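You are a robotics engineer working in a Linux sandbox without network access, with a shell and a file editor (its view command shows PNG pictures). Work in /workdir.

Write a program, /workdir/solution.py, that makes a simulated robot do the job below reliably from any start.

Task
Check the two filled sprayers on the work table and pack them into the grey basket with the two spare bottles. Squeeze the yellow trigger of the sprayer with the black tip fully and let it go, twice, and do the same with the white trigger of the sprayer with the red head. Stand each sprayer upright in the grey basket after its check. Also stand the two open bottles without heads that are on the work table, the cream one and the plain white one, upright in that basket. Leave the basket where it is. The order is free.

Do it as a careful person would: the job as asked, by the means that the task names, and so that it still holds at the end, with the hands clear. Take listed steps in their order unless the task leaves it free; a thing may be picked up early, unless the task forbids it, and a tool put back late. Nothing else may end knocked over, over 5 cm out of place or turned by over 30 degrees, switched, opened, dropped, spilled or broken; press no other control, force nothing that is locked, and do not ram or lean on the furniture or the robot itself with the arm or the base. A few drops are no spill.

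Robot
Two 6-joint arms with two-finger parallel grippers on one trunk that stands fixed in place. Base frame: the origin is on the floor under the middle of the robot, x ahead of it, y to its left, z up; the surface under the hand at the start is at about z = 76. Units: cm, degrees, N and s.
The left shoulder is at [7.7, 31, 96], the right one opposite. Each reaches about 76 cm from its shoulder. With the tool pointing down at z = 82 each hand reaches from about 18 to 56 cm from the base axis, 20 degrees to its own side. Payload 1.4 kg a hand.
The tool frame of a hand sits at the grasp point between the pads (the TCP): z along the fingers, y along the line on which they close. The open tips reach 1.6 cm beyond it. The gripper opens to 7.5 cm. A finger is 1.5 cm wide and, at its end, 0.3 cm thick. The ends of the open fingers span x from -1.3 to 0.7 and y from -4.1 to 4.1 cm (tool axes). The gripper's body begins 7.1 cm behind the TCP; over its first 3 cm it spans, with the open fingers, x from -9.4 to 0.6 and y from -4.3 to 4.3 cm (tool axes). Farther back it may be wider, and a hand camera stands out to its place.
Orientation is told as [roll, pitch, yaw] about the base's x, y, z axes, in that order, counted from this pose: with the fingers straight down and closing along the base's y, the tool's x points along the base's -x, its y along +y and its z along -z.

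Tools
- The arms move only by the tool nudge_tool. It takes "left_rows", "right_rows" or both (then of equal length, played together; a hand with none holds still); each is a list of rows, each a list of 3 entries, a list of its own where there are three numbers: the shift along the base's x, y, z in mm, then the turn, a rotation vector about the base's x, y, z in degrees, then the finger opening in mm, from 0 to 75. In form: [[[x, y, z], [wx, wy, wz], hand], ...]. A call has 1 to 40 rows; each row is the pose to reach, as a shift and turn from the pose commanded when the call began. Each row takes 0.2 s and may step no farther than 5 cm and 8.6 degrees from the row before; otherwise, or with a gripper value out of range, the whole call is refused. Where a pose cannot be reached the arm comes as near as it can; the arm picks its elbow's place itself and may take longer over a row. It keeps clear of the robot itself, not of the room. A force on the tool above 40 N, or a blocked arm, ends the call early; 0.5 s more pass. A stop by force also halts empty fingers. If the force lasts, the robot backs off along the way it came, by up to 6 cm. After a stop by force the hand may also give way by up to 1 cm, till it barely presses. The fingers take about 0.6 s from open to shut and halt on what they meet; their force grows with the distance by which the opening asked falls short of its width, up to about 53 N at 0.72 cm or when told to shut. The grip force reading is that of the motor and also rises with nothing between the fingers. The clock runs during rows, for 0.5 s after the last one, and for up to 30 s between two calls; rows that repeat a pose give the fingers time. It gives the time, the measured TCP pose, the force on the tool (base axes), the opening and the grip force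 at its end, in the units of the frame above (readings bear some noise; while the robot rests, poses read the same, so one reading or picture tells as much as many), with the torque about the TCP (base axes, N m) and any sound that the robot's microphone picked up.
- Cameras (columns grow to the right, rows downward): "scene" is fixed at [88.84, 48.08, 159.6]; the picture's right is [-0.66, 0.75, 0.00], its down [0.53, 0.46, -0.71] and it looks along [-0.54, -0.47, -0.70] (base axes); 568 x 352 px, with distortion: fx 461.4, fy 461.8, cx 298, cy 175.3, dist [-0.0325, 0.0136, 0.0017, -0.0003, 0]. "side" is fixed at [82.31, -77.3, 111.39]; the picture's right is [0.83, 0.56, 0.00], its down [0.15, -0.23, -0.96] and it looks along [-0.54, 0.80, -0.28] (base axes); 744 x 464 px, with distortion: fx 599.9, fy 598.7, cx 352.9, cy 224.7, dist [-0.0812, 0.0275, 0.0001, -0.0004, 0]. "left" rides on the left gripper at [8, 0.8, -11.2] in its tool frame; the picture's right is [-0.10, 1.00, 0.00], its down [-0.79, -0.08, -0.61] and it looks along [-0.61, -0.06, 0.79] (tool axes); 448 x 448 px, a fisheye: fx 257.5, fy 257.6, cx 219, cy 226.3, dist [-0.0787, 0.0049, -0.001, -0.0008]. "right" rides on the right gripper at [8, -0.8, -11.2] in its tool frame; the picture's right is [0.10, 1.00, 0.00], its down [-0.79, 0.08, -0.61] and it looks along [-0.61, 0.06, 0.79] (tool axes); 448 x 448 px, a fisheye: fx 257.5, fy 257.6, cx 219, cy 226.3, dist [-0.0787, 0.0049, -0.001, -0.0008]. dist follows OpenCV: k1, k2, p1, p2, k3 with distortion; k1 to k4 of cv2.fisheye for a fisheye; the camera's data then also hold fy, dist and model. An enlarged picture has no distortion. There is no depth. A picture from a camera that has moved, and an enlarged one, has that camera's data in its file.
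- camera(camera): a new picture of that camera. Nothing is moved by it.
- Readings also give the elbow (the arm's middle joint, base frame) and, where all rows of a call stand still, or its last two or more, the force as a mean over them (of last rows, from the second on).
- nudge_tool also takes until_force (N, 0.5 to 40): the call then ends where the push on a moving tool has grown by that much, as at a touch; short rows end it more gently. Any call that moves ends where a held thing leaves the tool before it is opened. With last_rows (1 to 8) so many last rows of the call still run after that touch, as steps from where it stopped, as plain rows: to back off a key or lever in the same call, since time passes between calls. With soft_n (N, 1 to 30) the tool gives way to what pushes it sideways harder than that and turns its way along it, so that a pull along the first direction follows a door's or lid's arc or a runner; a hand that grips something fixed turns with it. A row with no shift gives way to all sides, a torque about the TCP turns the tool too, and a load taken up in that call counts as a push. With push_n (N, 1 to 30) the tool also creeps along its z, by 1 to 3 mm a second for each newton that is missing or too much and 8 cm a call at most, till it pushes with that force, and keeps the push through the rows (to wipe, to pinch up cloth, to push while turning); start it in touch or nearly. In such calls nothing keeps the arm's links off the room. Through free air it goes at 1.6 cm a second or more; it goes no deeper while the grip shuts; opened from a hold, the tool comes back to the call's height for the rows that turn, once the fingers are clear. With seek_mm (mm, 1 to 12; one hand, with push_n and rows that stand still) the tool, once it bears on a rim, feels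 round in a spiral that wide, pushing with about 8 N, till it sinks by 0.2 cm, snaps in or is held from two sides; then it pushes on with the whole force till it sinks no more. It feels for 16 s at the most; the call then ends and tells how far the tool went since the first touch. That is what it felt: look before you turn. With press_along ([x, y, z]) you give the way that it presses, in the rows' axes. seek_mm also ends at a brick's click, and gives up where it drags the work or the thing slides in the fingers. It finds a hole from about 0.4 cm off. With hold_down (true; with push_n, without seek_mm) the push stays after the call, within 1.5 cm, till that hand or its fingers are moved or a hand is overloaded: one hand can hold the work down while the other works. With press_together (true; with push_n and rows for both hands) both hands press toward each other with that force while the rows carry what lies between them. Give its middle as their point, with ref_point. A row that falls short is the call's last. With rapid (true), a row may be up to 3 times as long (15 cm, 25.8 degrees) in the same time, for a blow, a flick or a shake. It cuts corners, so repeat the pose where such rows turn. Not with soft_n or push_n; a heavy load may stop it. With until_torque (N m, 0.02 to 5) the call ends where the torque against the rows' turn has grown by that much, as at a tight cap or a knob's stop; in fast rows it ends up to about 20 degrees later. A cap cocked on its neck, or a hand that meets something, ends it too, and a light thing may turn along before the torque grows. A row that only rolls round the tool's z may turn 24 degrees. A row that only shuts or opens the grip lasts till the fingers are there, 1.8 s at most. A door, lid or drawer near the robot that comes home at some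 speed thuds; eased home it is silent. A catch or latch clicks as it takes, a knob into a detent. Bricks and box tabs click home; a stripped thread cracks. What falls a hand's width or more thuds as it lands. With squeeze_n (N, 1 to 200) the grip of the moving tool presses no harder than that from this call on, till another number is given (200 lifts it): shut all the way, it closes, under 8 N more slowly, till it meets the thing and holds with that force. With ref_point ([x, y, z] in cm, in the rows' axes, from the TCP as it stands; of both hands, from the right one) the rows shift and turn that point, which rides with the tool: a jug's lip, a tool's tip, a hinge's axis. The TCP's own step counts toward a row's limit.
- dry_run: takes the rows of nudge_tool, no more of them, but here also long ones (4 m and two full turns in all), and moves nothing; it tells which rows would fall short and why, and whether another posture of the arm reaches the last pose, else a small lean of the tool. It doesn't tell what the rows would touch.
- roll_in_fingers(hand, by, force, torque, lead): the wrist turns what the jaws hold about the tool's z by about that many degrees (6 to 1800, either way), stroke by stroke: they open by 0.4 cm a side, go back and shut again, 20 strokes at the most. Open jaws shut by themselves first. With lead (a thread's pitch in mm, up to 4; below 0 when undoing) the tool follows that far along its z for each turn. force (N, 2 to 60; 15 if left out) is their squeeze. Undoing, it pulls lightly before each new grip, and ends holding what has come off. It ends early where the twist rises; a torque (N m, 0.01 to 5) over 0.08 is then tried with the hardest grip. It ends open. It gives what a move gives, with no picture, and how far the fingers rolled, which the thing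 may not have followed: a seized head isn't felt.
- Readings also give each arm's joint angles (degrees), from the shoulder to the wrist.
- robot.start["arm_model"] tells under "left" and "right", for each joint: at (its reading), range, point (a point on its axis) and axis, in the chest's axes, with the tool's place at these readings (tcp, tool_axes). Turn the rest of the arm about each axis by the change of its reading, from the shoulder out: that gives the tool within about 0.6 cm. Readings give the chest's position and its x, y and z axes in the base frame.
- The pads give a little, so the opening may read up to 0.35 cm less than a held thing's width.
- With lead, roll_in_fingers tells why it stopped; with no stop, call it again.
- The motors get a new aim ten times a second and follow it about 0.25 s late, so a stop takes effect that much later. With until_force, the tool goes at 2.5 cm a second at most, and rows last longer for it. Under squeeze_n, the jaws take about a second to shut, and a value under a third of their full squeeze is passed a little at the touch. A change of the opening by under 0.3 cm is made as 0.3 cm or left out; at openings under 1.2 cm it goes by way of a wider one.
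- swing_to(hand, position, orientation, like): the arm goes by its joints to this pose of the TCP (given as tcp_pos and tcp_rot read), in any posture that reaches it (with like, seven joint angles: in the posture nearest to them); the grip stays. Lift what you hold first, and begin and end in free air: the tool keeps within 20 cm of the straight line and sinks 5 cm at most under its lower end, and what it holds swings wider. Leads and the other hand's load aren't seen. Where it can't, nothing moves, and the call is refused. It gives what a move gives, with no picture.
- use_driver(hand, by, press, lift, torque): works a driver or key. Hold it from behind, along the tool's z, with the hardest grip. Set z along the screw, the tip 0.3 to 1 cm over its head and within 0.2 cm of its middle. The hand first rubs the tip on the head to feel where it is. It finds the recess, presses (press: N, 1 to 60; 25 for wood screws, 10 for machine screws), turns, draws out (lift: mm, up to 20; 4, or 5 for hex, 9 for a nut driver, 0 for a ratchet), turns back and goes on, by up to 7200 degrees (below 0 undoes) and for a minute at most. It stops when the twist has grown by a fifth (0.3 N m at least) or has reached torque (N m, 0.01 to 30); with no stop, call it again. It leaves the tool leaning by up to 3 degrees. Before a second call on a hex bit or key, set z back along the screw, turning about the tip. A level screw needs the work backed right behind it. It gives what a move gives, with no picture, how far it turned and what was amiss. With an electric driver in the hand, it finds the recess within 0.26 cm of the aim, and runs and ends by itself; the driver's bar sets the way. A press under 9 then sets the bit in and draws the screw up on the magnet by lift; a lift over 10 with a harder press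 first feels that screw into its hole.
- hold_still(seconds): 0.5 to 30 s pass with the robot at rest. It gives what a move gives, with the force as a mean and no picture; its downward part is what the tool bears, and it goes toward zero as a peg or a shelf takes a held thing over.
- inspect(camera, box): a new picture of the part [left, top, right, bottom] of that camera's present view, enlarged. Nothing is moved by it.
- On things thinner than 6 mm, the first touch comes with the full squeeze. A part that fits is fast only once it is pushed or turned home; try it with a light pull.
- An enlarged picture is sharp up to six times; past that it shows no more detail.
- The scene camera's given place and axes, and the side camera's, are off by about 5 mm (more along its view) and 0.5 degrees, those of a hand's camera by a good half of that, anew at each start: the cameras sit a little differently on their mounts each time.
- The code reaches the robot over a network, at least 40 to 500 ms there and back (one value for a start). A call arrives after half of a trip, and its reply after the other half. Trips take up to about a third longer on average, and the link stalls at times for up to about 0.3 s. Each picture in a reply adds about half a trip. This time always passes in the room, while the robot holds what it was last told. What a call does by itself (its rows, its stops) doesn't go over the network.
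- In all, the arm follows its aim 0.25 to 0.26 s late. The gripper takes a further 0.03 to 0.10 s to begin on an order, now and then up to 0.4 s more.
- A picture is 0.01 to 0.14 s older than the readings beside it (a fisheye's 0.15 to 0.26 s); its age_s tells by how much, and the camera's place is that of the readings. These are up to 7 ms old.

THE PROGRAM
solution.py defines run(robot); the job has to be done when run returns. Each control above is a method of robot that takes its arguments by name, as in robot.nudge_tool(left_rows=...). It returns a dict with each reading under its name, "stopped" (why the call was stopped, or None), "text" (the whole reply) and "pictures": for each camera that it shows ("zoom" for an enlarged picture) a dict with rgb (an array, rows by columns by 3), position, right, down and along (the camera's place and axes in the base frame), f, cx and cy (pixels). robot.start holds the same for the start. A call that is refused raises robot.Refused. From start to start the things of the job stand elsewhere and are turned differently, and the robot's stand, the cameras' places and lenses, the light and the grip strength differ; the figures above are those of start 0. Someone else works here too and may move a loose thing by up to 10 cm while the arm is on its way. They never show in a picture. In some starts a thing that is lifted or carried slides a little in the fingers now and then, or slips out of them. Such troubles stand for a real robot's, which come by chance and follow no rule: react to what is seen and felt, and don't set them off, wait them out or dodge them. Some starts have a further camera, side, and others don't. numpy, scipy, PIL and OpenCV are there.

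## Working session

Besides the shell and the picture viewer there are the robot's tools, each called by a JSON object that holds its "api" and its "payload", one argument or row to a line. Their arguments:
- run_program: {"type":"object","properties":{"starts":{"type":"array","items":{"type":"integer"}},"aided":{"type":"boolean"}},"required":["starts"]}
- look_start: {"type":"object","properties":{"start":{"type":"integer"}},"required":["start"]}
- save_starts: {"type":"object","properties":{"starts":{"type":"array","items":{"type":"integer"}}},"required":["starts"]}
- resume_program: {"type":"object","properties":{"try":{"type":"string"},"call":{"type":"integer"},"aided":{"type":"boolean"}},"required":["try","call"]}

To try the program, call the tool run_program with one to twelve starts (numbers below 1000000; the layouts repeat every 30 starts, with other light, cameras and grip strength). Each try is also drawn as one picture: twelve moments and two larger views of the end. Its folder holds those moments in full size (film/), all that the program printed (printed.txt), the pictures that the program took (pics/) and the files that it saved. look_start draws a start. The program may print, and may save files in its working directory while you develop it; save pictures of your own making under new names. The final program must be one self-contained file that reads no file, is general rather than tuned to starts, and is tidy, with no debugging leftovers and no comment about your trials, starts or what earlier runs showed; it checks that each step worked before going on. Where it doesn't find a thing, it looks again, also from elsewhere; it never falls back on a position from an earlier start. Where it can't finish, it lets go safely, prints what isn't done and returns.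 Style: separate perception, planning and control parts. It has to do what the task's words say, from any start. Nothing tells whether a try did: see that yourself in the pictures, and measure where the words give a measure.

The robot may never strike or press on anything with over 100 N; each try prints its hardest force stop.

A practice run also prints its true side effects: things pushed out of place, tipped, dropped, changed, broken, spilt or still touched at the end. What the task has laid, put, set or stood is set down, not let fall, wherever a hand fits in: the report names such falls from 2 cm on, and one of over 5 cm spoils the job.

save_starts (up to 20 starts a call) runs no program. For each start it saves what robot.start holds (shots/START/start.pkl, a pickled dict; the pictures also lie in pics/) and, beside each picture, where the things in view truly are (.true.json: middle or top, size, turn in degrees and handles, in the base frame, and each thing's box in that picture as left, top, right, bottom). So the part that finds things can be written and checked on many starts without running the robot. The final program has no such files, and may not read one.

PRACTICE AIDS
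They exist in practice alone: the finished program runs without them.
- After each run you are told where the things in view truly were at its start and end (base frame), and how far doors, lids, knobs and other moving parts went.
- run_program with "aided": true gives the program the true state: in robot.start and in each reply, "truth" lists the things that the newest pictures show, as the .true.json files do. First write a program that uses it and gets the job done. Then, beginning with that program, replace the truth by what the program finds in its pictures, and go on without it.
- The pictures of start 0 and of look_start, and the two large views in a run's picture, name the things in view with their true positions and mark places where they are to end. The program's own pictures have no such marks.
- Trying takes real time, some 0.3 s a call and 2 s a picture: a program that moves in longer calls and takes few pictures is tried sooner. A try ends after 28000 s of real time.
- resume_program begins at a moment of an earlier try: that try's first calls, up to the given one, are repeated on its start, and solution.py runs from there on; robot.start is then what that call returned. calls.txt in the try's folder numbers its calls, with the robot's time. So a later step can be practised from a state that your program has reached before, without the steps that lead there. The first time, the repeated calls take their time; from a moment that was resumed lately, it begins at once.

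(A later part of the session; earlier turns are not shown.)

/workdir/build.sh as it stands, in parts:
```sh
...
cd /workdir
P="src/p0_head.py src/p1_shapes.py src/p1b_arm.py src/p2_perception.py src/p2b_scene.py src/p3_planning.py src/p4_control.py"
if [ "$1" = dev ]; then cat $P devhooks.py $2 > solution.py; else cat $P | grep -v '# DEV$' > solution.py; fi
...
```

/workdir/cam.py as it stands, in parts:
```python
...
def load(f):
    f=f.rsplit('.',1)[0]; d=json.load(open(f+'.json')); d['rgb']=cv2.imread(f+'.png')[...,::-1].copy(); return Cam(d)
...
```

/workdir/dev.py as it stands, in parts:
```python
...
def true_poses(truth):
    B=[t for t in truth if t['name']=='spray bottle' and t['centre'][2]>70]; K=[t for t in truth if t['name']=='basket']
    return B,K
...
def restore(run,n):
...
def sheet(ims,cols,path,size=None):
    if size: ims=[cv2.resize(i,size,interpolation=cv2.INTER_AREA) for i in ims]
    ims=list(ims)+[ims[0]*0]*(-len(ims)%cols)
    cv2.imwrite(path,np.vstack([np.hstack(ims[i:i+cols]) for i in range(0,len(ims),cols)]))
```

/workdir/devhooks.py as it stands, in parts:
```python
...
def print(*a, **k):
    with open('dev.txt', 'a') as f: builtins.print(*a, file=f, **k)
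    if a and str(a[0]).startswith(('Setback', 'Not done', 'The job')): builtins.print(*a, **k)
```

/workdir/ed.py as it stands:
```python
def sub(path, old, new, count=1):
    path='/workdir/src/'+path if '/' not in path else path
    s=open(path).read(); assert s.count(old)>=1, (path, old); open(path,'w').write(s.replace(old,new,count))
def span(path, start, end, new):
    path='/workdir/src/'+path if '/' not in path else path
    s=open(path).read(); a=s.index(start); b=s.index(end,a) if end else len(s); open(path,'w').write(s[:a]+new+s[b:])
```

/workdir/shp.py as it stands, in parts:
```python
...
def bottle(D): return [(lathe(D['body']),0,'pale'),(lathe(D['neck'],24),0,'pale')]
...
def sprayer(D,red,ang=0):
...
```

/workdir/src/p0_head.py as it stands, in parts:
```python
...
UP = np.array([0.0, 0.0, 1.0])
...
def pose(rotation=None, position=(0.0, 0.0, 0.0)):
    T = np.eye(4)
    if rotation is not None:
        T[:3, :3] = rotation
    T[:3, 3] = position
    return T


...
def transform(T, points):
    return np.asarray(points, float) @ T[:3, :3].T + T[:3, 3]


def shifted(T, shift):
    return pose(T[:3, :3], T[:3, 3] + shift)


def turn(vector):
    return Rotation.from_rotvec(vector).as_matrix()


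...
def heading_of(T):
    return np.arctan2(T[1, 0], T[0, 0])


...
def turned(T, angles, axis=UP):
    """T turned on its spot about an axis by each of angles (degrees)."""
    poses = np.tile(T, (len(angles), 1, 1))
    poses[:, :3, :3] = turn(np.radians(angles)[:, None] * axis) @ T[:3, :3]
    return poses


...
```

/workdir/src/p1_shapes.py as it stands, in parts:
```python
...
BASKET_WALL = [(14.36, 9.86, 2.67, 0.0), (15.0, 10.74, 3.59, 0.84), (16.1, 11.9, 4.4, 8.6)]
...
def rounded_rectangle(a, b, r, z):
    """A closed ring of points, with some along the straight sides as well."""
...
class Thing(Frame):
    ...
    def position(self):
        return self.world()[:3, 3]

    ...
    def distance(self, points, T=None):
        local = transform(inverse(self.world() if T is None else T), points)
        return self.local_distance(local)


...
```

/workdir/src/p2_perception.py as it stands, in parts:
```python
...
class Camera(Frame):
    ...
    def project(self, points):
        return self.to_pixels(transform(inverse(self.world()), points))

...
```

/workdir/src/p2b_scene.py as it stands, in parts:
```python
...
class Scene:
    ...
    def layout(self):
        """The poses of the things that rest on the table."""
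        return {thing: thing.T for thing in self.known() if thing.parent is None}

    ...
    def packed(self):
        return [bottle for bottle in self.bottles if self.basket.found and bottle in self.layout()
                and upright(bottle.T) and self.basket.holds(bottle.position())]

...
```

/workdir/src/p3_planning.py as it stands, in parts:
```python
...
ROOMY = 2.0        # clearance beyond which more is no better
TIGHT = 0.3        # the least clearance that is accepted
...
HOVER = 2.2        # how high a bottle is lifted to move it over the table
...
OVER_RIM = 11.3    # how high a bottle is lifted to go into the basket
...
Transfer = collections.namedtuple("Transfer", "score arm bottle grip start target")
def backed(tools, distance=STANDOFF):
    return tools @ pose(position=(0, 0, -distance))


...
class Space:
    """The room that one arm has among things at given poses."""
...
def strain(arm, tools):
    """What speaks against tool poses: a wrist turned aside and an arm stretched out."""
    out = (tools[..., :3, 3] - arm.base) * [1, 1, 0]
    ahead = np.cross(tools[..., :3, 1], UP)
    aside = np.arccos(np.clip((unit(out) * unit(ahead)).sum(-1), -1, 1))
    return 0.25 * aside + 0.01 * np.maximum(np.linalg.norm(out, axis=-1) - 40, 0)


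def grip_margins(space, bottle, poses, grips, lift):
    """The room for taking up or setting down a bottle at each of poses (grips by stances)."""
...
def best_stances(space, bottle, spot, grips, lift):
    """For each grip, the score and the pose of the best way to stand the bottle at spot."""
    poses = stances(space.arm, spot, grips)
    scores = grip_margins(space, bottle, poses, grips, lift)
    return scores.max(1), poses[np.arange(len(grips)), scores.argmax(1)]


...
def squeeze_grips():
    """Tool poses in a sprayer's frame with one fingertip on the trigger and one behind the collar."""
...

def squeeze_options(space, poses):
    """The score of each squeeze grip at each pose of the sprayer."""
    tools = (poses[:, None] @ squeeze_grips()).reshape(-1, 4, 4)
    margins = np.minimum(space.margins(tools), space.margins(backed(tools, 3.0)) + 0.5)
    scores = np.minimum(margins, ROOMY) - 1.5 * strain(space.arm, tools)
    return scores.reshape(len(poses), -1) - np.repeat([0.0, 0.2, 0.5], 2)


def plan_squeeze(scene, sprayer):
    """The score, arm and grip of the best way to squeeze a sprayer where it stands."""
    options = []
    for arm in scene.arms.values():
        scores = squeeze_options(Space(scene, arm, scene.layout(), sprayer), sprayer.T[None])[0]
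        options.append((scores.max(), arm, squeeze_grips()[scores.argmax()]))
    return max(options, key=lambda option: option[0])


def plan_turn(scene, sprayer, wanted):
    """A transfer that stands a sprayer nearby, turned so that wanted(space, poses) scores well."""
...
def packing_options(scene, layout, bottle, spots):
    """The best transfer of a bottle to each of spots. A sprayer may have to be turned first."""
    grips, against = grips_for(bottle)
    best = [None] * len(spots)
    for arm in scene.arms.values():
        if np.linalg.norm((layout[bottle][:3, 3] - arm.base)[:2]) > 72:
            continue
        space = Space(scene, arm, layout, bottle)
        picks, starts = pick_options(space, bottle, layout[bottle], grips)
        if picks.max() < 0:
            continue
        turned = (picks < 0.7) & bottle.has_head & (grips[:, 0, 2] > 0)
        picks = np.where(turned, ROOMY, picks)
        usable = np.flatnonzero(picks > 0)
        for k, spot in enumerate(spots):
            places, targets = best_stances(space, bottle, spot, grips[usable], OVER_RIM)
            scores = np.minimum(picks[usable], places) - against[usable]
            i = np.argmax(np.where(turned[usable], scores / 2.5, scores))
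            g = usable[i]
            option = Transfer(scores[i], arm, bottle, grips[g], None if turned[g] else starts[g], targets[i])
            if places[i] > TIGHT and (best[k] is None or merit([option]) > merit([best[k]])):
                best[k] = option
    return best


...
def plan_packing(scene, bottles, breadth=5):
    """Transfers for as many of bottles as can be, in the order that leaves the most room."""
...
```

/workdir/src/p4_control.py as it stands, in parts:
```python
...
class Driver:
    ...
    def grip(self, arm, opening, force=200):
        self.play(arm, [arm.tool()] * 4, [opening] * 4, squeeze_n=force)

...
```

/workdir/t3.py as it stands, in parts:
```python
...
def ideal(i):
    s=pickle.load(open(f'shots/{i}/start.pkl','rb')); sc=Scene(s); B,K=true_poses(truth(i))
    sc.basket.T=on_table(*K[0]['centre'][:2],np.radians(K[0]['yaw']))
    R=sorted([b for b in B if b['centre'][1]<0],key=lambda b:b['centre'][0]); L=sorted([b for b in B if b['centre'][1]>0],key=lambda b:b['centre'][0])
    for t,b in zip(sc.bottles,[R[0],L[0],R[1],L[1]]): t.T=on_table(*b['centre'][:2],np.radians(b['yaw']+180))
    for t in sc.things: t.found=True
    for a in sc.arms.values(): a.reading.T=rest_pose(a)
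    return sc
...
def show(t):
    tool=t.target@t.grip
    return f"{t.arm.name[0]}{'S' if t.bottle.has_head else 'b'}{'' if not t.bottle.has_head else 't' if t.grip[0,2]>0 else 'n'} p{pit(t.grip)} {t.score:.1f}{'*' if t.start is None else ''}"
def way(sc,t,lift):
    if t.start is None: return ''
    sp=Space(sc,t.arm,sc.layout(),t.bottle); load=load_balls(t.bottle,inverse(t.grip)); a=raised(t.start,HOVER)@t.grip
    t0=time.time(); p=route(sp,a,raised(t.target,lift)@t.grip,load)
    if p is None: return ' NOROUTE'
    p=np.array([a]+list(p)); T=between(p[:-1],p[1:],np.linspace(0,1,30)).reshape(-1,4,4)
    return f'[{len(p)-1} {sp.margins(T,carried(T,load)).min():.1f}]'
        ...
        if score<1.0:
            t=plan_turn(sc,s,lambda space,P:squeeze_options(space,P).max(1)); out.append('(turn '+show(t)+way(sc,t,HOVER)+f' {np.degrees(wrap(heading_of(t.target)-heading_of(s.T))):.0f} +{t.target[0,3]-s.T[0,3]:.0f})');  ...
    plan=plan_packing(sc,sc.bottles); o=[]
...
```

```bash
cd /workdir && python3 sm.py runs/031_*; cat > t17.py <<'E'
from dev import *
import json
seen={}
for f in glob.glob('runs/*/look*.pkl')[::7]:
    try: L=pickle.load(open(f,'rb'))
    except Exception: continue
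    for t in L.get('truth') or []:
        if any(k in t['name'] for k in ('spray','basket')): continue
        seen.setdefault(t['name'],set()).add((tuple(np.round(t.get('centre',t.get('top',[0,0,0])))),str(t.get('size'))))
for k,v in seen.items(): print(k,len(v),sorted(v)[:6])
E
python3 t17.py | sed 's/np.float64//g' | cut -c1-600; grep -l "got a coat" runs/*/*.txt | head
```

```text
== runs/031_start40022
 002:head e0.4 t84/85
RAISE sprayer with the red head right 0.3 [ 37. -28.]
PICK red right 0.3 p88 003:head e0.4 t84/85 004:head e0.4 t84/85 005:head e0.4 t84/85 g3.7 006:head e0.3 t81/81
PICK first left 1.9 p25 g3.5
PICK second right 1.8 p35 g3.48
CHECK red right 1.9 sq4.73/22.0/53.3/1 sq4.73/22.0/52.8/1
PICK red left 1.6 p60 g1.84
PICK black left 1.5 p15 g1.82
CHECK black left 1.6 sq4.77/20.0/52.6/1 sq4.75/20.0/52.9/1
PICK black left 1.7 p35 g1.82
== runs/031_start40024
 002:head e0.6 t84/84
RAISE sprayer with the red head right 1.7 [ 34. -36.]
PICK red right 1.7 p82 003:head e0.6 t84/84 004:head e0.6 t84/84 005:head e0.6 t84/84 g3.48 006:head e0.5 t57/55
CHECK red right 1.7 sq4.74/20.0/54.9/1 sq4.76/18.0/54.4/1
PICK red right 1.8 p45 g1.82
PICK first left 1.8 p35 g3.4
PICK second right 1.9 p35 g3.58
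PICK black left 1.5 p20 g1.84
CHECK black left 1.7 sq4.76/20.0/54.0/1 sq4.72/18.0/54.4/1
PICK black left 1.6 p35 g1.82
== runs/031_start40025
 002:tip e0.6 t85/85
RAISE sprayer with the black tip left -0.4 [48. 20.]
PICK first right 1.8 p35 003:tip e0.6 t85/85 004:tip e0.6 t85/85 005:tip e0.6 t85/85 g3.57 006:tip e0.6 t85/85 007:tip e0.6 t85/85 008:tip e0.6 t85/85 009:tip e0.6 t85/85
RAISE sprayer with the black tip left -0.4 [48. 20.]
PICK second left 1.9 p35 010:tip e0.5 t85/85 011:tip e0.6 t85/85 012:tip e0.7 t85/85 g3.33 013:tip e0.7 t85/85 014:tip e0.7 t85/85 015:tip e0.6 t85/85 016:tip e0.6 t85/85
RAISE sprayer with the black tip left 0.9 [36. 28.]
PICK black left 0.9 p82 017:tip e0.6 t85/85 018:tip e0.6 t85/85 019:tip e0.6 t85/85 g3.66 020:tip e0.9 t82/82
PICK black left 1.6 p40 g1.83
PICK red right 1.5 p25 g1.83
CHECK red right 1.8 sq4.71/20.0/54.7/1 sq4.71/20.0/54.3/1
PICK red right 1.7 p40 g1.83
CHECK black left 1.8 sq4.74/20.0/54.7/1 sq4.74/20.0/54.7/1
PICK black left 1.7 p40 g1.83
== runs/031_start40027
 002:tip e0.4 t84/85
RAISE sprayer with the black tip left 0.5 [43. 27.]
PICK black left 0.5 p88 003:tip e0.5 t84/85 004:tip e0.5 t84/85 005:tip e1.1 t84/85
Setback: the hand's camera does not make out the sprayer with the black tip.
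 006:tip e0.6 t84/85
RAISE sprayer with the black tip left 1.0 [42. 27.]
PICK black left 1.0 p88 007:tip e0.6 t84/85 008:tip e0.6 t84/85 009:tip e0.6 t84/85 g3.7 010:tip e0.7 t80/80
PICK black left 1.6 p40 g1.82 !! ["left hand out of reach, approached as far as the arm can: row 1 (row 1: the arm can't
PICK first right 1.7 p35 g3.67
CHECK black left 1.8 sq4.75/20.0/56.5/1 sq4.73/20.0/57.4/1
PICK black left 1.6 p65 g1.82
PICK second left 1.8 p45 g3.38
CHECK red right 1.7 sq4.73/20.0/57.4/1 sq4.72/20.0/57.6/1
PICK red right 1.6 p25 g1.82
sponge 8 [(((55.0), (55.0), (78.0)), 'None'), (((55.0), (60.0), (78.0)), 'None'), (((55.0), (65.0), (78.0)), 'None'), (((60.0), (55.0), (78.0)), 'None'), (((60.0), (60.0), (78.0)), 'None'), (((60.0), (65.0), (78.0)), 'None')]
funnel 6 [(((92.0), (35.0), (82.0)), '[13.5, 11.5, 12.5]'), (((92.0), (40.0), (82.0)), '[13.5, 11.5, 12.5]'), (((98.0), (30.0), (82.0)), '[13.5, 11.5, 12.5]'), (((98.0), (35.0), (82.0)), '[13.5, 11.5, 12.5]'), (((98.0), (40.0), (82.0)), '[13.5, 11.5, 12.5]'), (((102.0), (40.0), (82.0)), '[13.5, 11.5, 12.5]')]
measuring jug 7 [(((75.0), (62.0), (83.0)), '[17.3, 12.0, 14.5]'), (((75.0), (67.0), (83.0)), '[17.3, 12.0, 14.5]'), (((80.0), (57.0), (83.0)), '[17.3, 12.0, 14.5]'), (((80.0), (62.0), (83.0)), '[17.3, 12.0, 14.5]'), (((80.0), (67.0), (83.0)), '[17.3, 12.0, 14.5]'), (((85.0), (62.0), (83.0)), '[17.3, 12.0, 14.5]')]
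wooden spoon 4 [(((96.0), (14.0), (77.0)), '[29.9, 4.8, 1.6]'), (((102.0), (9.0), (77.0)), '[29.9, 4.8, 1.6]'), (((102.0), (14.0), (77.0)), '[29.9, 4.8, 1.6]'), (((102.0), (19.0), (77.0)), '[29.9, 4.8, 1.6]')]
duster 7 [(((93.0), (-13.0), (77.0)), 'None'), (((93.0), (-8.0), (77.0)), 'None'), (((98.0), (-13.0), (77.0)), 'None'), (((98.0), (-8.0), (77.0)), 'None'), (((98.0), (-3.0), (77.0)), 'None'), (((103.0), (-8.0), (77.0)), 'None')]
seedling 8 [(((55.0), (72.0), (80.0)), 'None'), (((55.0), (75.0), (81.0)), 'None'), (((55.0), (80.0), (81.0)), 'None'), (((58.0), (72.0), (81.0)), 'None'), (((62.0), (73.0), (80.0)), 'None'), (((65.0), (72.0), (80.0)), 'None')]
all-purpose cleaner 3 [(((98.0), (51.0), (88.0)), '[10.0, 6.2, 24.8]'), (((98.0), (56.0), (88.0)), '[10.0, 6.2, 24.8]'), (((104.0), (61.0), (88.0)), '[10.0, 6.2, 24.8]')]
coir slab with seedlings 2 [(((63.0), (74.0), (78.0)), '[14.8, 9.3, 3.3]'), (((68.0), (84.0), (78.0)), '[14.8, 9.3, 3.3]')]
bottle brush 4 [(((94.0), (-32.0), (79.0)), '[32.8, 5.8, 6.5]'), (((98.0), (-37.0), (79.0)), '[32.8, 5.8, 6.5]'), (((98.0), (-32.0), (79.0)), '[32.8, 5.8, 6.5]'), (((104.0), (-27.0), (79.0)), '[32.8, 5.8, 6.5]')]
seed tray 1 [(((63.0), (74.0), (78.0)), '[17.0, 11.5, 4.5]')]
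```

View /workdir/runs/031_start40027/film.png

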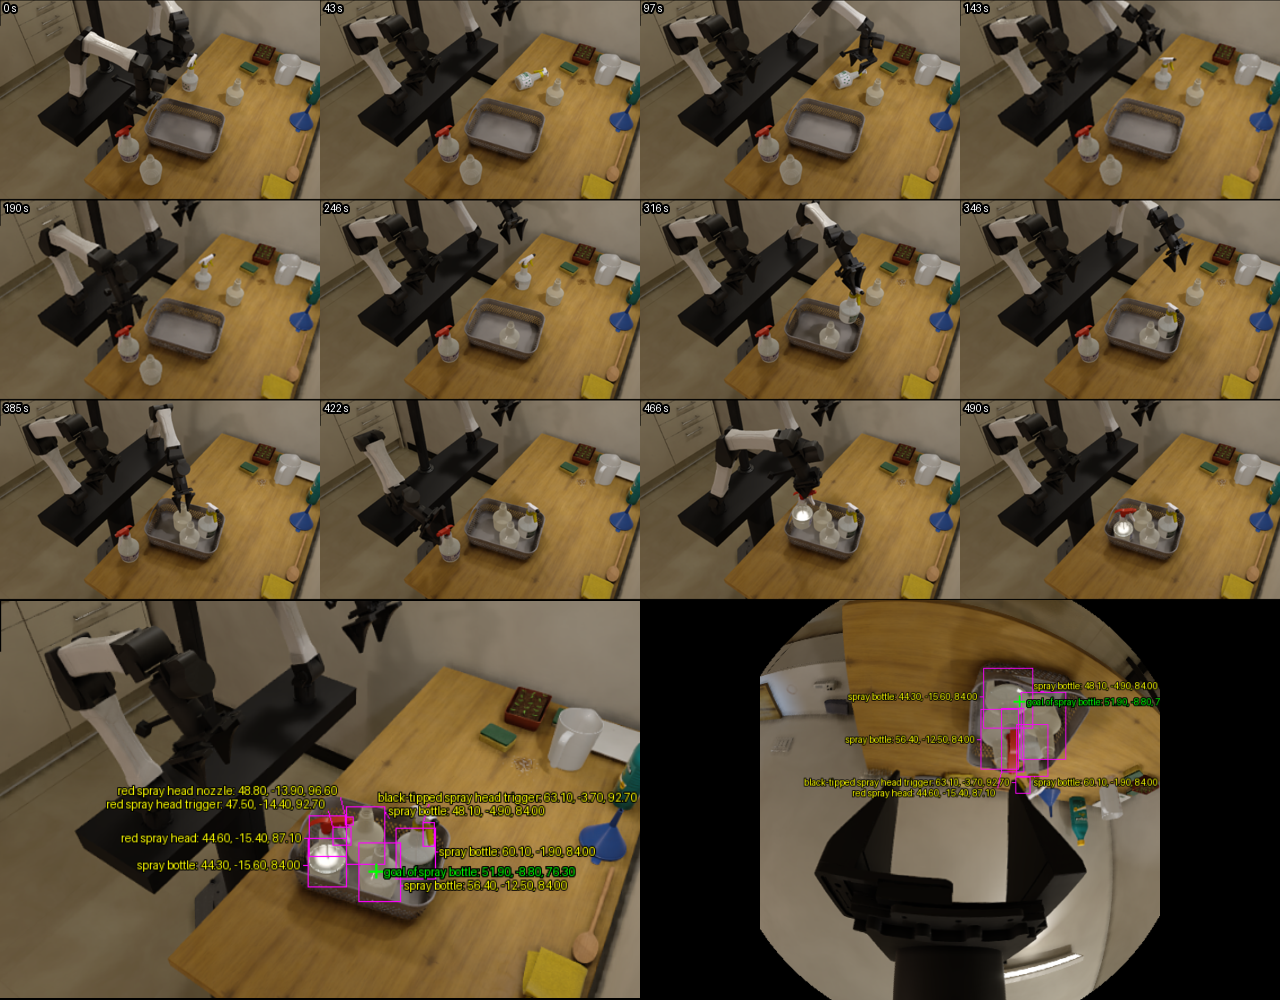

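```bash
cd /workdir && cat > t18.py <<'E'
from dev import *
import os
for d in sorted(glob.glob('runs/0[123]*_start*')):
    if int(d[5:8])<int(sys.argv[1]): continue
    out={}; slab=None
    for f in sorted(glob.glob(d+'/look*.pkl')):
        L=pickle.load(open(f,'rb'))
        for t in L.get('truth') or []:
            if 'slab' in t['name'] or 'seed tray' in t['name']: slab=t['centre'][:2]
        for k in (1,2):
            T,*_,ang=L['state']['things'][k]
            if ang: out[k]=(np.round(T[:2,3]).tolist(),round(np.degrees(heading_of(T))))
    s=''
    if 2 in out:
        p,h=out[2]
        if slab: v=np.array(slab)-p; s=f'slab {slab} at {np.degrees(np.arctan2(v[1],v[0])):.0f} d{np.linalg.norm(v):.0f}'
    if out: print(d[5:],out.get(1),out.get(2),s)
E
python3 t18.py 15
```

```text
015_start10 ([33.0, -31.0], -77) ([36.0, 22.0], 94) 
015_start11 ([37.0, -26.0], -88) ([38.0, 27.0], 92) 
015_start14 ([37.0, -26.0], -87) ([37.0, 27.0], 93) 
015_start15 ([38.0, -22.0], -90) ([38.0, 31.0], 92) 
015_start21 ([42.0, -22.0], -90) ([42.0, 31.0], 92) 
015_start3 ([37.0, -27.0], -87) ([37.0, 26.0], 90) 
015_start4 ([35.0, -27.0], -75) ([35.0, 26.0], 74) 
015_start9 ([35.0, -31.0], -76) ([35.0, 21.0], 92) 
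016_start10019 ([37.0, -28.0], -80) ([35.0, 27.0], 77) 
016_start1006 ([37.0, -22.0], -87) ([37.0, 31.0], 89) 
016_start11011 ([37.0, -22.0], -89) ([37.0, 31.0], 89) 
016_start2027 ([37.0, -27.0], -88) ([37.0, 27.0], 92) 
016_start3018 ([37.0, -26.0], -87) ([38.0, 26.0], 92) 
016_start4009 ([35.0, -27.0], -68) ([35.0, 26.0], 76) 
016_start5000 ([37.0, -26.0], -88) ([37.0, 27.0], 92) 
016_start6022 ([35.0, -21.0], -91) ([35.0, 32.0], 89) 
016_start7013 ([38.0, -27.0], -89) ([38.0, 26.0], 92) 
016_start8006 ([38.0, -27.0], -89) ([37.0, 26.0], 91) 
016_start9 ([35.0, -31.0], -78) ([35.0, 21.0], 90) 
016_start9027 ([37.0, -32.0], -93) ([37.0, 21.0], 90) 
024_start10019 ([35.0, -27.0], -76) ([35.0, 27.0], 76) 
024_start1006 ([37.0, -22.0], -88) ([37.0, 31.0], 89) 
024_start12001 ([37.0, -21.0], -89) ([37.0, 32.0], 92) 
024_start13004 ([37.0, -26.0], -85) ([37.0, 27.0], 94) 
024_start14010 ([37.0, -32.0], -88) ([36.0, 21.0], 92) slab [63.0, 73.5] at 63 d59
024_start15014 ([37.0, -27.0], -89) ([37.0, 26.0], 91) 
024_start16027 ([37.0, -31.0], -87) ([38.0, 22.0], 90) 
024_start17003 ([37.0, -27.0], -90) ([37.0, 26.0], 93) 
024_start18008 ([37.0, -27.0], -90) ([37.0, 26.0], 88) 
024_start19021 ([37.0, -21.0], -88) ([37.0, 32.0], 88) 
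024_start20033 ([37.0, -27.0], -88) None 
024_start5000 ([37.0, -26.0], -88) ([37.0, 27.0], 92) 
028_start40020 ([37.0, -32.0], -88) ([37.0, 21.0], 89) slab [63.0, 73.5] at 64 d59
028_start40021 ([37.0, -22.0], -94) ([37.0, 31.0], 92) 
028_start40022 None ([33.0, 32.0], 78) 
028_start40023 ([37.0, -27.0], -88) ([38.0, 27.0], 90) 
031_start40022 ([37.0, -27.0], -73) ([33.0, 31.0], 79) 
031_start40024 ([34.0, -35.0], -62) ([35.0, 27.0], 75) 
031_start40025 ([35.0, -32.0], -76) ([37.0, 29.0], -66) slab [58.0, 73.5] at 65 d49
031_start40027 ([37.0, -32.0], -90) ([42.0, 27.0], 56) slab [63.0, 73.5] at 66 d51
```

```bash
cd /workdir && grep -n "CHECK\|look0" runs/031_start40027/dev.txt | cut -c1-60 | grep -A8 "CHECK.*black" | head -12; cat > t19.py <<'E'
from dev import *
d='runs/031_start40027'; fs=sorted(glob.glob(d+'/look*.pkl')); ims=[]
idx=[i for i,f in enumerate(fs) if pickle.load(open(f,'rb'))['state']['things'][2][-1]]
print(idx)
for i in (0,idx[0]-3,idx[0]+1,len(fs)-1):
    while 'scene' not in pickle.load(open(fs[i],'rb'))['shots']: i-=1
    sc,L=restore(d,i+1); cam=sc.cameras['scene']; im=L['shots']['scene']['rgb']
    print(i,[(t['name'],t['centre']) for t in L['truth'] if 'nozzle' in t['name'] and 'black' in t['name'] or t['name']=='spray bottle' and t['centre'][1]>20])
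    k=4; im=cv2.resize(im[...,::-1],None,fx=k,fy=k,interpolation=cv2.INTER_CUBIC)
    for x in range(40,91,10):
        for y in range(30,91,10):
            u=(cam.project([x,y,76])*k).astype(int); cv2.circle(im,tuple(u.tolist()),2,(255,0,0),-1)
            if i==0: cv2.putText(im,f'{x},{y}',tuple(u.tolist()),0,.45,(255,0,0))
    u=(cam.project([60,55,76])*k).astype(int); ims.append(im[max(u[1]-280,0):u[1]+240,u[0]-400:u[0]+300])
sheet(ims,2,'v/a.jpg')
E
python3 t19.py
```

```text
167:CHECK sprayer with the black tip left 1.8
173:  look028 c145 
179:  look029 c149 
183:  look030 c152 
187:  look031 c156 lack tip[-0.5, -0.2, -0.0]
193:  look032 c160 bla-trig 20.0
200:  look033 c164 
207:  look034 c168 bla-trig 20.0
214:  look035 c172 
[31, 33]
0 [('spray bottle', [37.0, 22.0, 83.7]), ('spray bottle', [62.4, 25.5, 83.7]), ('black-tipped spray head nozzle', [37.0, 26.9, 96.3])]
28 [('spray bottle', [42.6, 27.1, 83.7]), ('spray bottle', [62.4, 25.5, 83.7]), ('black-tipped spray head nozzle', [45.4, 31.1, 96.3])]
32 [('spray bottle', [42.6, 26.8, 83.7]), ('spray bottle', [62.4, 25.5, 83.7]), ('black-tipped spray head nozzle', [45.4, 30.7, 96.3])]
64 []
```

View /workdir/v/a.jpg

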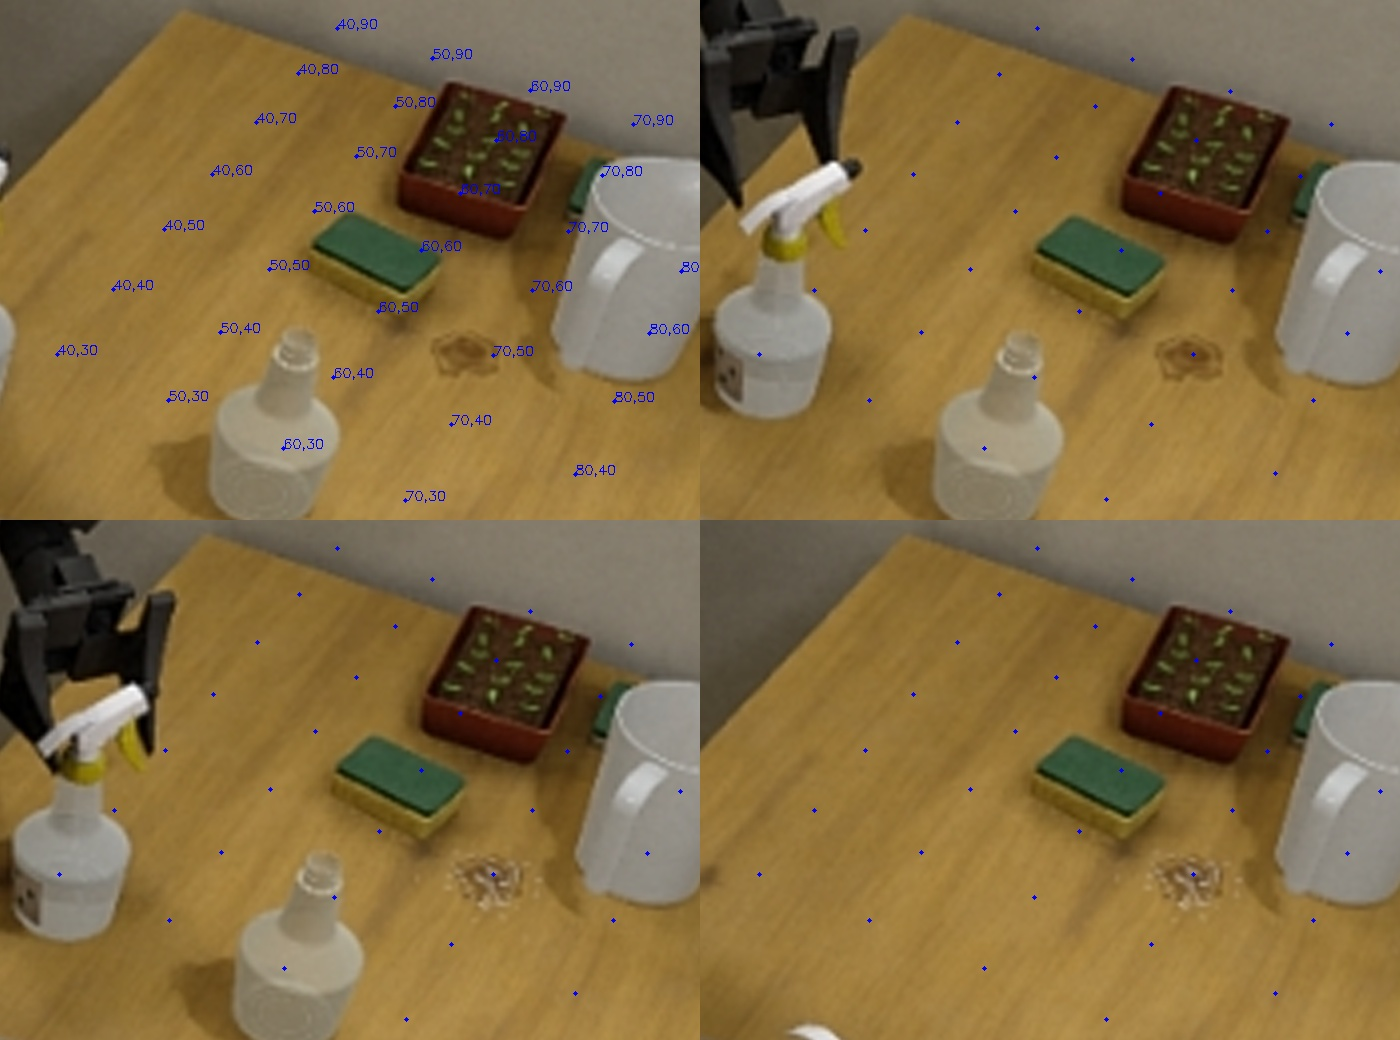

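```bash
cd /workdir && python3 - <<'E'
from ed import *
span('p3_planning.py','def squeeze_options','def plan_squeeze','''def squeeze_options(space, poses):
    """The score of each squeeze grip at each pose of the sprayer.

    The mist has to go off to the side; further ahead it would wet what else is on the table.
    """
    tools = (poses[:, None] @ squeeze_grips()).reshape(-1, 4, 4)
    margins = np.minimum(space.margins(tools), space.margins(backed(tools, 3.0)) + 0.5)
    scores = (np.minimum(margins, ROOMY) - 1.5 * strain(space.arm, tools)).reshape(len(poses), -1)
    aside = ROOMY - 10 * np.maximum(poses[:, :1, 0], np.abs(poses[:, :1, 0]) - 0.6)
    return np.minimum(scores, aside) - np.repeat([0.0, 0.2, 0.5], 2)


''')
E
sed -i 's/np.degrees(wrap(heading_of(t.target)-heading_of(s.T)))/np.degrees(heading_of(t.target))/' t3.py
export OMP_NUM_THREADS=1; python3 t3.py 0 15 > /tmp/o1 & python3 t3.py 15 30 > /tmp/o2; wait; cat /tmp/o1 /tmp/o2 | cut -c1-230
```

```text
0 37,-32 1.7p68 37,22 1.7p68 | B57 | rb p55 1.7[2 2.7], lSt p75 1.4[3 2.1], lb p45 1.8[3 3.0], rSt p55 1.6[2 2.9] 4s
1 37,-22 1.7p68 37,32 1.7p68 | B42 | lb p45 1.8[2 2.7], lSt p55 1.6[3 1.6], rb p35 1.9[2 3.1], lSt p20 1.5[2 2.0] 5s
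2 32,-22 -0.5p68 (turn rSn p40 1.5[1 2.5] -105 +3) 32,32 -0.6p68 (turn lSt p20 1.5[1 3.6] 90 +6) | B35 | rb p35 1.8[2 2.4], rSn p40 1.6[4 2.5], lb p35 1.8[4 2.7], lSt p25 1.4[4 1.2] 5s
3 37,-27 1.8p68 37,27 1.8p68 | B55 | lb p55 1.7[3 2.4], lSt p65 1.5[2 2.0], rb p35 1.9[2 2.8], rSt p65 1.5[2 2.9] 4s
4 32,-27 -1.9p68 (turn rSn p20 1.2[1 3.5] -120 +0) 32,27 -1.9p68 (turn lSt p5 1.4[1 3.6] 90 +6) | B46 | rb p35 1.8[2 2.3], lb p35 1.8[2 2.7], rSn p40 1.6[2 2.9], rSt p65 1.5[2 2.3] 5s
5 32,-32 -0.6p68 (turn rSn p15 0.6[1 3.0] -135 +0) 32,22 -0.2p68 (turn lSn p40 1.5[1 4.8] 91 +3) | B44 | rb p35 1.8[2 3.0], lb p35 1.9[3 2.5], rSt p50 1.6[2 2.1], rSn p40 1.6[3 2.5] 5s
6 32,-27 -1.9p68 (turn rSt p5 1.4[1 3.6] -90 +6) 32,27 -1.9p68 (turn lSt p5 1.4[1 3.6] 90 +6) | B51 | lb p55 1.7[2 2.6], lSt p65 1.5[2 2.3], rb p35 1.9[2 2.7], rSt p65 1.5[2 2.3] 4s
7 37,-32 1.7p68 37,22 1.7p68 | B52 | rb p35 1.7[2 2.2], rSt p60 1.6[2 2.7], lb p45 1.8[2 2.8], rSt p25 1.5[3 2.8] 4s
8 37,-27 1.8p68 37,27 1.8p68 | B43 | rb p25 1.8[2 2.8], rSt p65 1.5[2 2.9], lb p35 1.9[2 2.9], lSt p65 1.5[3 1.5] 4s
9 32,-32 -0.6p68 (turn rSt p25 1.4[1 2.7] -90 +3) 32,22 -0.5p68 (turn lSn p40 1.5[1 4.4] 105 +3) | B38 | rb p25 1.7[3 2.7], lb p35 1.9[2 2.6], lSn p40 1.6[2 3.0], rSt p25 1.6[5 0.9] 5s
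10 32,-32 -0.6p68 (turn rSt p20 1.5[1 3.6] -90 +6) 32,22 -0.5p68 (turn lSn p40 1.5[1 4.4] 105 +3) | B44 | lb p45 1.8[2 2.1], rb p25 1.8[2 1.8], lSn p40 1.6[2 2.8], rSt p20 1.5[2 2.2] 5s
11 37,-27 1.8p68 37,27 1.8p68 | B52 | lb p45 1.8[3 2.6], lSt p65 1.5[2 2.4], rb p45 1.8[5 2.7], rSt p65 1.5[2 2.6] 4s
12 42,-27 2.0p72 42,27 2.0p72 | B57 | rb p55 1.7[2 2.1], rSt p75 1.4[2 2.9], lb p55 1.7[3 2.5], lSt p75 1.3[2 2.9] 6s
13 42,-27 2.0p72 42,27 2.0p72 | B54 | lb p55 1.7[2 2.4], rSt p75 1.4[2 2.7], rb p45 1.8[4 2.0], rSt p40 1.9* 6s
14 37,-27 1.8p68 37,27 1.8p68 | B58 | rb p65 1.6[2 2.4], lSt p65 1.5[2 2.8], rSt p65 1.5[2 2.8], lb p35 1.8[2 3.0] 3s
15 37,-22 1.7p68 37,32 1.7p68 | B51 | lSt p55 1.6[3 2.0], lb p45 1.8[3 2.4], rb p45 1.8[2 3.1], rSt p75 1.4[2 2.1] 5s
16 37,-22 1.7p68 37,32 1.7p68 | B57 | lb p55 1.7[4 1.6], lb p35 1.8[2 2.8], rSt p75 1.4[2 2.1], lSt p55 1.6[2 2.9] 4s
17 37,-27 1.8p68 37,27 1.8p68 | B42 | rb p35 1.8[2 2.2], lb p35 1.8[2 2.9], lSt p65 1.5[2 2.9], rSt p65 1.5[2 2.8] 5s
18 37,-27 1.8p68 37,27 1.8p68 | B52 | lb p45 1.7[2 2.4], lSt p65 1.5[2 2.8], rSt p65 1.5[3 2.8], rb p35 1.9[2 2.6] 4s
19 32,-27 -1.9p68 (turn rSt p5 1.3[1 3.5] -105 +3) 32,27 -1.9p68 (turn lSt p5 1.4[1 3.6] 90 +6) | B52 | rb p45 1.8[4 2.4], rSt p65 1.5[2 2.3], lb p45 1.8[3 2.2], rSn p40 1.5[2 2.7] 4s
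20 37,-27 1.8p68 37,27 1.8p68 | B55 | rSt p65 1.5[2 2.9], lb p55 1.7[2 2.4], rb p35 1.8[2 1.9], lSt p65 1.5[2 2.6] 4s
21 42,-22 2.0p72 42,32 1.9p72 | B62 | lSt p75 1.5[2 1.9], lb p65 1.5[3 2.7], rb p55 1.7[2 3.0], lSt p55 1.8* 4s
22 32,-22 -0.5p68 (turn rSn p40 1.5[1 4.4] -105 +3) 32,32 -0.6p68 (turn lSt p20 1.5[1 3.0] 90 +6) | B40 | lb p45 1.8[2 2.9], rSn p40 1.6[2 2.3], rb p45 1.9[2 1.0], lSt p20 1.5[3 2.1] 5s
23 37,-27 1.8p68 37,27 1.8p68 | B47 | rb p45 1.8[2 2.6], lb p45 1.8[2 1.9], lSt p65 1.5[2 2.9], rSt p65 1.5[2 2.5] 4s
24 42,-27 2.0p72 42,27 2.0p72 | B48 | lb p35 1.7[3 2.1], rb p45 1.7[3 2.4], lSt p40 1.9*, rSt p40 2.0* 6s
25 32,-27 -1.9p68 (turn rSt p5 1.4[1 3.6] -90 +6) 32,27 -1.9p68 (turn lSt p5 1.4[1 3.6] 90 +6) | B40 | rb p35 1.9[3 2.6], lb p25 1.8[2 2.8], lSt p65 1.5[2 1.2], rSt p65 1.5[2 2.3] 5s
26 37,-27 1.8p68 37,27 1.8p68 | B54 | lb p65 1.6[2 2.8], lSt p65 1.5[2 2.9], rb p35 1.8[2 2.8], rSt p65 1.5[2 2.9] 4s
27 37,-32 1.7p68 37,22 1.7p68 | B45 | lb p45 1.8[2 2.1], rb p35 1.8[2 3.0], rSt p55 1.6[2 2.9], rSt p20 1.5[2 2.4] 4s
28 32,-27 -1.9p68 (turn rSt p5 1.3[1 3.3] -105 +3) 32,27 -1.9p68 (turn lSt p5 1.4[1 3.6] 90 +6) | B35 | rb p35 1.8[3 2.3], lb p35 1.8[2 3.1], rSn p40 1.5[3 2.3], rSt p65 1.5[4 2.3] 5s
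29 32,-27 -1.9p68 (turn rSt p5 1.4[1 3.6] -90 +6) 32,27 -1.9p68 (turn lSt p5 1.4[1 3.6] 90 +6) | B47 | lb p55 1.7[2 2.9], lSt p65 1.5[2 2.3], rb p35 1.9[2 3.2], rSt p65 1.5[2 2.3] 4s
```

```bash
cd /workdir && python3 - <<'E'
from ed import *
span('p3_planning.py','def squeeze_options','def plan_squeeze','''def mist_room(poses):
    """How well the mist keeps off the robot and off the things on the left of the table."""
    ahead, left = poses[:, 0, 0], poses[:, 1, 0]
    return ROOMY - 10 * np.maximum(np.minimum(ahead - 0.05, left + 0.5), -ahead - 0.5)


def squeeze_options(space, poses):
    """The score of each squeeze grip at each pose of the sprayer."""
    tools = (poses[:, None] @ squeeze_grips()).reshape(-1, 4, 4)
    margins = np.minimum(space.margins(tools), space.margins(backed(tools, 3.0)) + 0.5)
    scores = (np.minimum(margins, ROOMY) - 1.5 * strain(space.arm, tools)).reshape(len(poses), -1)
    return np.minimum(scores, mist_room(poses)[:, None]) - np.repeat([0.0, 0.2, 0.5], 2)


''')
E
cat > t20.py <<'E'
# planner-only simulation of the whole job on ideal layouts; argv: a b shift
from t3 import *
def sim(sc):
    log=[]
    for _ in range(14):
        waiting=[b for b in sc.bottles if b not in sc.packed()]
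        if not waiting: return True,log
        plan=plan_packing(sc,waiting)
        if not plan: return False,log+['NOPLAN']
        m=plan[0]; b=m.bottle
        if b.has_head and b.squeezes<2:
            score,arm,g=plan_squeeze(sc,b)
            if score<1.0:
                t=plan_turn(sc,b,lambda space,P:squeeze_options(space,P).max(1))
                if t is not None and t.score>max(score,0)+TIGHT:
                    log.append('(turn '+show(t)+way(sc,t,HOVER)+f' {np.degrees(heading_of(t.target)):.0f} +{t.target[0,3]-b.T[0,3]:.0f})'); b.T=t.target; continue
            if score<0: return False,log+[f'NOSQUEEZE {np.round(b.T[:2,3])} {np.degrees(heading_of(b.T)):.0f}']
            b.squeezes=2; log.append(f'sq{score:.1f}')
        elif m.start is None:
            t=plan_turn(sc,b,lambda _,at: grip_margins(Space(sc,m.arm,sc.layout(),b),b,at[None],m.grip[None],HOVER)[0])
            if t is None or t.score<0: return False,log+['NOTURN']
            log.append('(pturn '+show(t)+')'); b.T=t.target
        else:
            w=way(sc,m,OVER_RIM); log.append(show(m)+w); b.T=m.target
            if 'NO' in w: return False,log
    return False,log+['LOOP']
if __name__=='__main__':
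  shift=float(sys.argv[3])
  for i in range(int(sys.argv[1]),int(sys.argv[2])):
    sc=ideal(i%30); rng=np.random.default_rng(i); what=''
    if shift:
        front=sc.sprayers[0].T[0,3]-8; right=sc.sprayers[0].T[1,3]-18
        while 1:
            t=sc.things[rng.integers(0 if os.environ.get('BASKET') else 1,5)]; a=rng.uniform(0,6.3); r=rng.uniform(4,shift)
            T=shifted(t.T,(r*np.cos(a),r*np.sin(a),0))@pose(turn(UP*np.radians(rng.uniform(-25,25))))
            if t is sc.basket: ok=all(t.distance(b.position()+[0,0,5.6],T)>5.5 for b in sc.bottles) and transform(T,rounded_rectangle(*BASKET_WALL[0]))[:,0].min()>front-3
            else: ok=all(o.distance(T[:3,3]+[0,0,5.6])>5.5 for o in sc.things if o is not t) and T[0,3]>front+4 and T[1,3]>right+4 and T[1,3]<48
            if ok: break
        t.T=T; what=f'{t.name[-9:]}->{np.round(T[:2,3])} {np.degrees(heading_of(T)):.0f}'
    ok,log=sim(sc); print(i,'ok ' if ok else 'FAIL',what,' '.join(log),flush=True)
E
sed -i '1a import os' t20.py
export OMP_NUM_THREADS=1; python3 t20.py 0 15 0 > /tmp/o1 & python3 t20.py 15 30 0 > /tmp/o2; wait; cat /tmp/o1 /tmp/o2 | grep "turn\|FAIL" | cut -c1-250
```

```text
2 ok   lb p25 1.9[2 3.1] (turn rSn p40 1.5[1 2.5] -105 +3) sq1.8 rSn p40 1.6[3 2.4] rb p35 1.9[4 1.4] (turn lSt p20 1.5[1 3.6] 90 +6) sq1.7 lSt p20 1.5[2 1.6]
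4 ok   lb p35 1.8[2 2.6] (turn rSt p10 1.4[1 3.5] -60 +0) sq1.8 rSt p45 1.7[2 2.6] rb p35 1.9[2 2.6] (turn lSt p5 1.4[1 3.6] 90 +6) sq1.8 rSt p65 1.5[2 2.3]
5 ok   rb p35 1.8[2 3.0] lb p35 1.9[3 3.1] (turn rSt p25 1.5[1 3.7] -75 +3) sq1.8 rSt p40 1.7[3 2.7] (turn lSn p40 1.5[1 4.8] 91 +3) sq1.7 rSt p50 1.6[2 2.1]
6 ok   lb p45 1.8[2 2.3] rb p45 1.8[2 3.4] (turn rSt p10 1.4[1 3.6] -75 +3) (turn lSt p5 1.4[1 3.6] 90 +6) sq1.8 rSt p65 1.5[2 2.3] sq1.7 rSt p35 1.6[2 2.8]
9 ok   rb p35 1.8[3 2.1] lb p35 1.9[2 2.6] (turn lSn p40 1.5[1 4.4] 105 +3) sq1.8 lSn p40 1.6[2 3.0] (turn rSt p25 1.5[1 3.7] -75 +3) sq1.8 rSt p35 1.7[2 0.7]
10 ok   (turn lSn p40 1.5[1 4.4] 105 +3) rb p35 1.9[2 2.6] lb p35 1.8[2 2.6] (turn rSt p25 1.5[1 3.7] -75 +3) sq1.8 rSt p40 1.7[2 2.9] sq1.8 lSn p40 1.6[2 2.6]
12 ok   rb p55 1.7[2 2.1] sq2.0 rSt p75 1.4[2 2.9] lb p45 1.8[3 2.5] sq2.0 (pturn lSt p75 1.2) lSt p70 1.5[2 2.5]
13 ok   lb p55 1.7[2 2.4] rb p45 1.8[3 2.0] sq2.0 rSt p75 1.4[2 2.6] sq2.0 (pturn lSt p70 1.0) rSt p35 1.6[2 2.7]
19 ok   rb p45 1.8[2 2.5] (turn rSt p10 1.4[1 3.6] -75 +3) lb p45 1.8[2 2.6] sq1.7 rSt p35 1.6[2 2.7] (turn lSt p5 1.4[1 3.6] 90 +6) sq1.8 rSt p65 1.5[2 2.3]
21 ok   sq2.0 lSt p75 1.5[2 1.9] lb p45 1.7[2 2.6] sq1.9 (pturn lSt p10 1.1) rb p65 1.4[2 1.8] lSt p45 1.7[2 2.9]
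22 ok   lb p25 1.9[2 2.9] (turn rSn p40 1.5[1 4.4] -105 +3) sq1.8 rSn p40 1.6[2 2.8] rb p45 1.8[2 2.1] (turn lSt p20 1.5[1 3.6] 90 +6) sq1.7 lSt p20 1.5[2 2.0]
24 ok   lb p35 1.7[4 2.5] sq2.0 (pturn lSt p70 1.0) rSt p40 1.7[2 2.3] rb p45 1.8[2 2.9] sq2.0 (pturn rSt p70 1.0) lSt p45 1.7[3 2.3]
25 ok   lb p35 1.9[2 2.7] (turn rSt p10 1.4[1 3.6] -75 +3) sq1.7 rSt p35 1.6[2 2.6] rb p35 1.9[2 3.5] (turn lSt p5 1.4[1 3.6] 90 +6) sq1.8 rSt p65 1.5[2 2.3]
28 FAIL  rb p35 1.8[2 2.7] lb p35 1.8[3 2.7] (turn rSt p10 1.4[1 3.6] -75 +3) sq1.7 rSt p35 1.6[3 2.4] (turn lSt p5 1.4[1 3.6] 90 +6) sq1.8 NOTURN
29 ok   lb p35 1.9[2 3.3] (turn rSt p10 1.4[1 3.6] -75 +3) sq1.7 lSt p60 1.6[2 3.0] rb p35 1.9[2 3.2] (turn lSt p5 1.4[1 3.6] 90 +6) sq1.8 rSt p65 1.5[2 2.3]
```

```bash
cd /workdir && export OMP_NUM_THREADS=1 BASKET=1; timeout 570 python3 t20.py 100 140 10 > /tmp/o1 & timeout 570 python3 t20.py 140 180 10 > /tmp/o2; wait; cat /tmp/o1 /tmp/o2 | wc -l; cat /tmp/o1 /tmp/o2 | grep "FAIL" | cut -c1-250
```

```text
80
111 FAIL black tip->[45. 38.] 98 rb p55 1.7[2 2.3] sq2.0 lSt p65 1.5[3 3.3] lb p45 1.7[2 2.7] NOPLAN
118 FAIL en bottle->[56. 33.] -150 lb p35 1.9[2 3.0] (turn rSt p10 1.4[1 3.3] -75 +3) sq1.7 rSt p35 1.6[2 3.2] rb p35 2.0[2 2.6] (turn lSt p5 1.4[1 3.6] 90 +6) sq1.8 NOTURN
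137 FAIL black tip->[36. 33.] 96 lb p35 1.8[2 3.0] rb p35 1.8[2 2.7] sq1.8 lSt p65 1.5[2 2.6] sq1.7 NOTURN
148 FAIL en bottle->[ 41. -36.] 98 lb p35 1.8[2 3.0] (turn rSt p10 1.4[1 3.5] -60 +0) sq1.8 rSt p40 1.7[3 2.7] rb p35 2.0[2 2.8] (turn lSt p5 1.4[1 3.6] 90 +6) sq1.8 NOTURN
174 FAIL  red head->[ 47. -35.] -94 rb p45 1.8[3 2.2] sq2.0 (pturn rSt p70 1.0) lSt p35 1.6[2 2.8] lb p35 1.8[2 2.5] NOPLAN
```

```bash
cd /workdir && python3 - <<'E'
from ed import *
sub('p3_planning.py','''        turned = (picks < 0.7) & bottle.has_head & (grips[:, 0, 2] > 0)
        picks = np.where(turned, ROOMY, picks)
        usable''','''        awkward = (picks < 0.7) & bottle.has_head & (grips[:, 0, 2] > 0)
        if awkward.any():
            picks[awkward] = best_stances(space, bottle, layout[bottle][:3, 3], grips[awkward], HOVER)[0]
        usable''')
sub('p3_planning.py','''            i = np.argmax(np.where(turned[usable], scores / 2.5, scores))
            g = usable[i]
            option = Transfer(scores[i], arm, bottle, grips[g], None if turned[g] else starts[g], targets[i])''','''            i = np.argmax(np.where(awkward[usable], scores / 2.5, scores))
            g = usable[i]
            option = Transfer(scores[i], arm, bottle, grips[g], None if awkward[g] else starts[g], targets[i])''')
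E
export OMP_NUM_THREADS=1 BASKET=1; (python3 t20.py 28 29 0; for i in 111 118 137; do python3 t20.py $i $((i+1)) 10; done) > /tmp/o1 & (for i in 148 174; do python3 t20.py $i $((i+1)) 10; done;  python3 t20.py 12 14 0; python3 t20.py 21 22 0; python3 t20.py 24 25 0) > /tmp/o2; wait; cat /tmp/o1 /tmp/o2 | cut -c1-250
```

```text
28 ok   rb p35 1.8[2 2.7] lb p35 1.8[3 2.6] (turn rSt p10 1.4[1 3.6] -75 +3) sq1.7 rSt p35 1.6[2 2.6] (turn lSt p5 1.4[1 3.6] 90 +6) sq1.8 lSn p20 1.2[3 1.2]
111 FAIL black tip->[45. 38.] 98 rb p55 1.7[2 2.3] sq2.0 lSt p65 1.5[2 3.0] lb p45 1.7[2 2.7] NOPLAN
118 ok  en bottle->[56. 33.] -150 lb p35 1.9[2 3.2] (turn rSt p10 1.4[1 3.3] -75 +3) sq1.7 rSt p35 1.6[2 3.1] rb p35 2.0[2 2.5] (turn lSt p5 1.4[1 3.6] 90 +6) sq1.8 lSn p20 1.2[3 1.2]
137 ok  black tip->[36. 33.] 96 rb p35 1.8[2 2.2] lb p35 1.8[2 3.1] sq1.8 lSt p65 1.5[2 2.9] sq1.7 lSt p20 1.4[2 2.2]
148 ok  en bottle->[ 41. -36.] 98 lb p35 1.8[2 3.2] (turn rSt p10 1.4[1 3.5] -60 +0) sq1.8 rSt p40 1.7[2 3.4] rb p35 2.0[2 2.6] (turn lSt p5 1.4[1 3.6] 90 +6) sq1.8 lSn p20 1.2[3 1.2]
174 FAIL  red head->[ 47. -35.] -94 rb p45 1.8[4 2.5] sq2.0 (pturn rSt p70 1.0) lSt p35 1.6[2 3.2] lb p35 1.8[2 2.5] NOPLAN
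12 ok   rb p55 1.7[2 3.1] sq2.0 rSt p75 1.4[2 2.9] lb p45 1.8[3 2.4] sq2.0 (pturn lSt p75 1.2) lSt p70 1.5[3 2.5]
13 ok   lb p55 1.7[2 2.9] rb p45 1.8[2 2.0] sq2.0 rSt p75 1.4[4 2.6] sq2.0 (pturn lSt p70 1.0) rSt p35 1.6[2 2.7]
21 ok   sq2.0 lSt p75 1.5[2 1.9] lb p45 1.7[2 3.5] sq1.9 (pturn lSt p10 1.1) rb p65 1.4[2 1.8] lSt p45 1.7[2 2.8]
24 ok   lb p35 1.7[3 2.0] sq2.0 (pturn lSt p70 1.0) rSt p40 1.7[2 2.3] rb p45 1.8[3 2.8] sq2.0 (pturn rSt p70 1.0) lSt p45 1.7[3 1.9]
```

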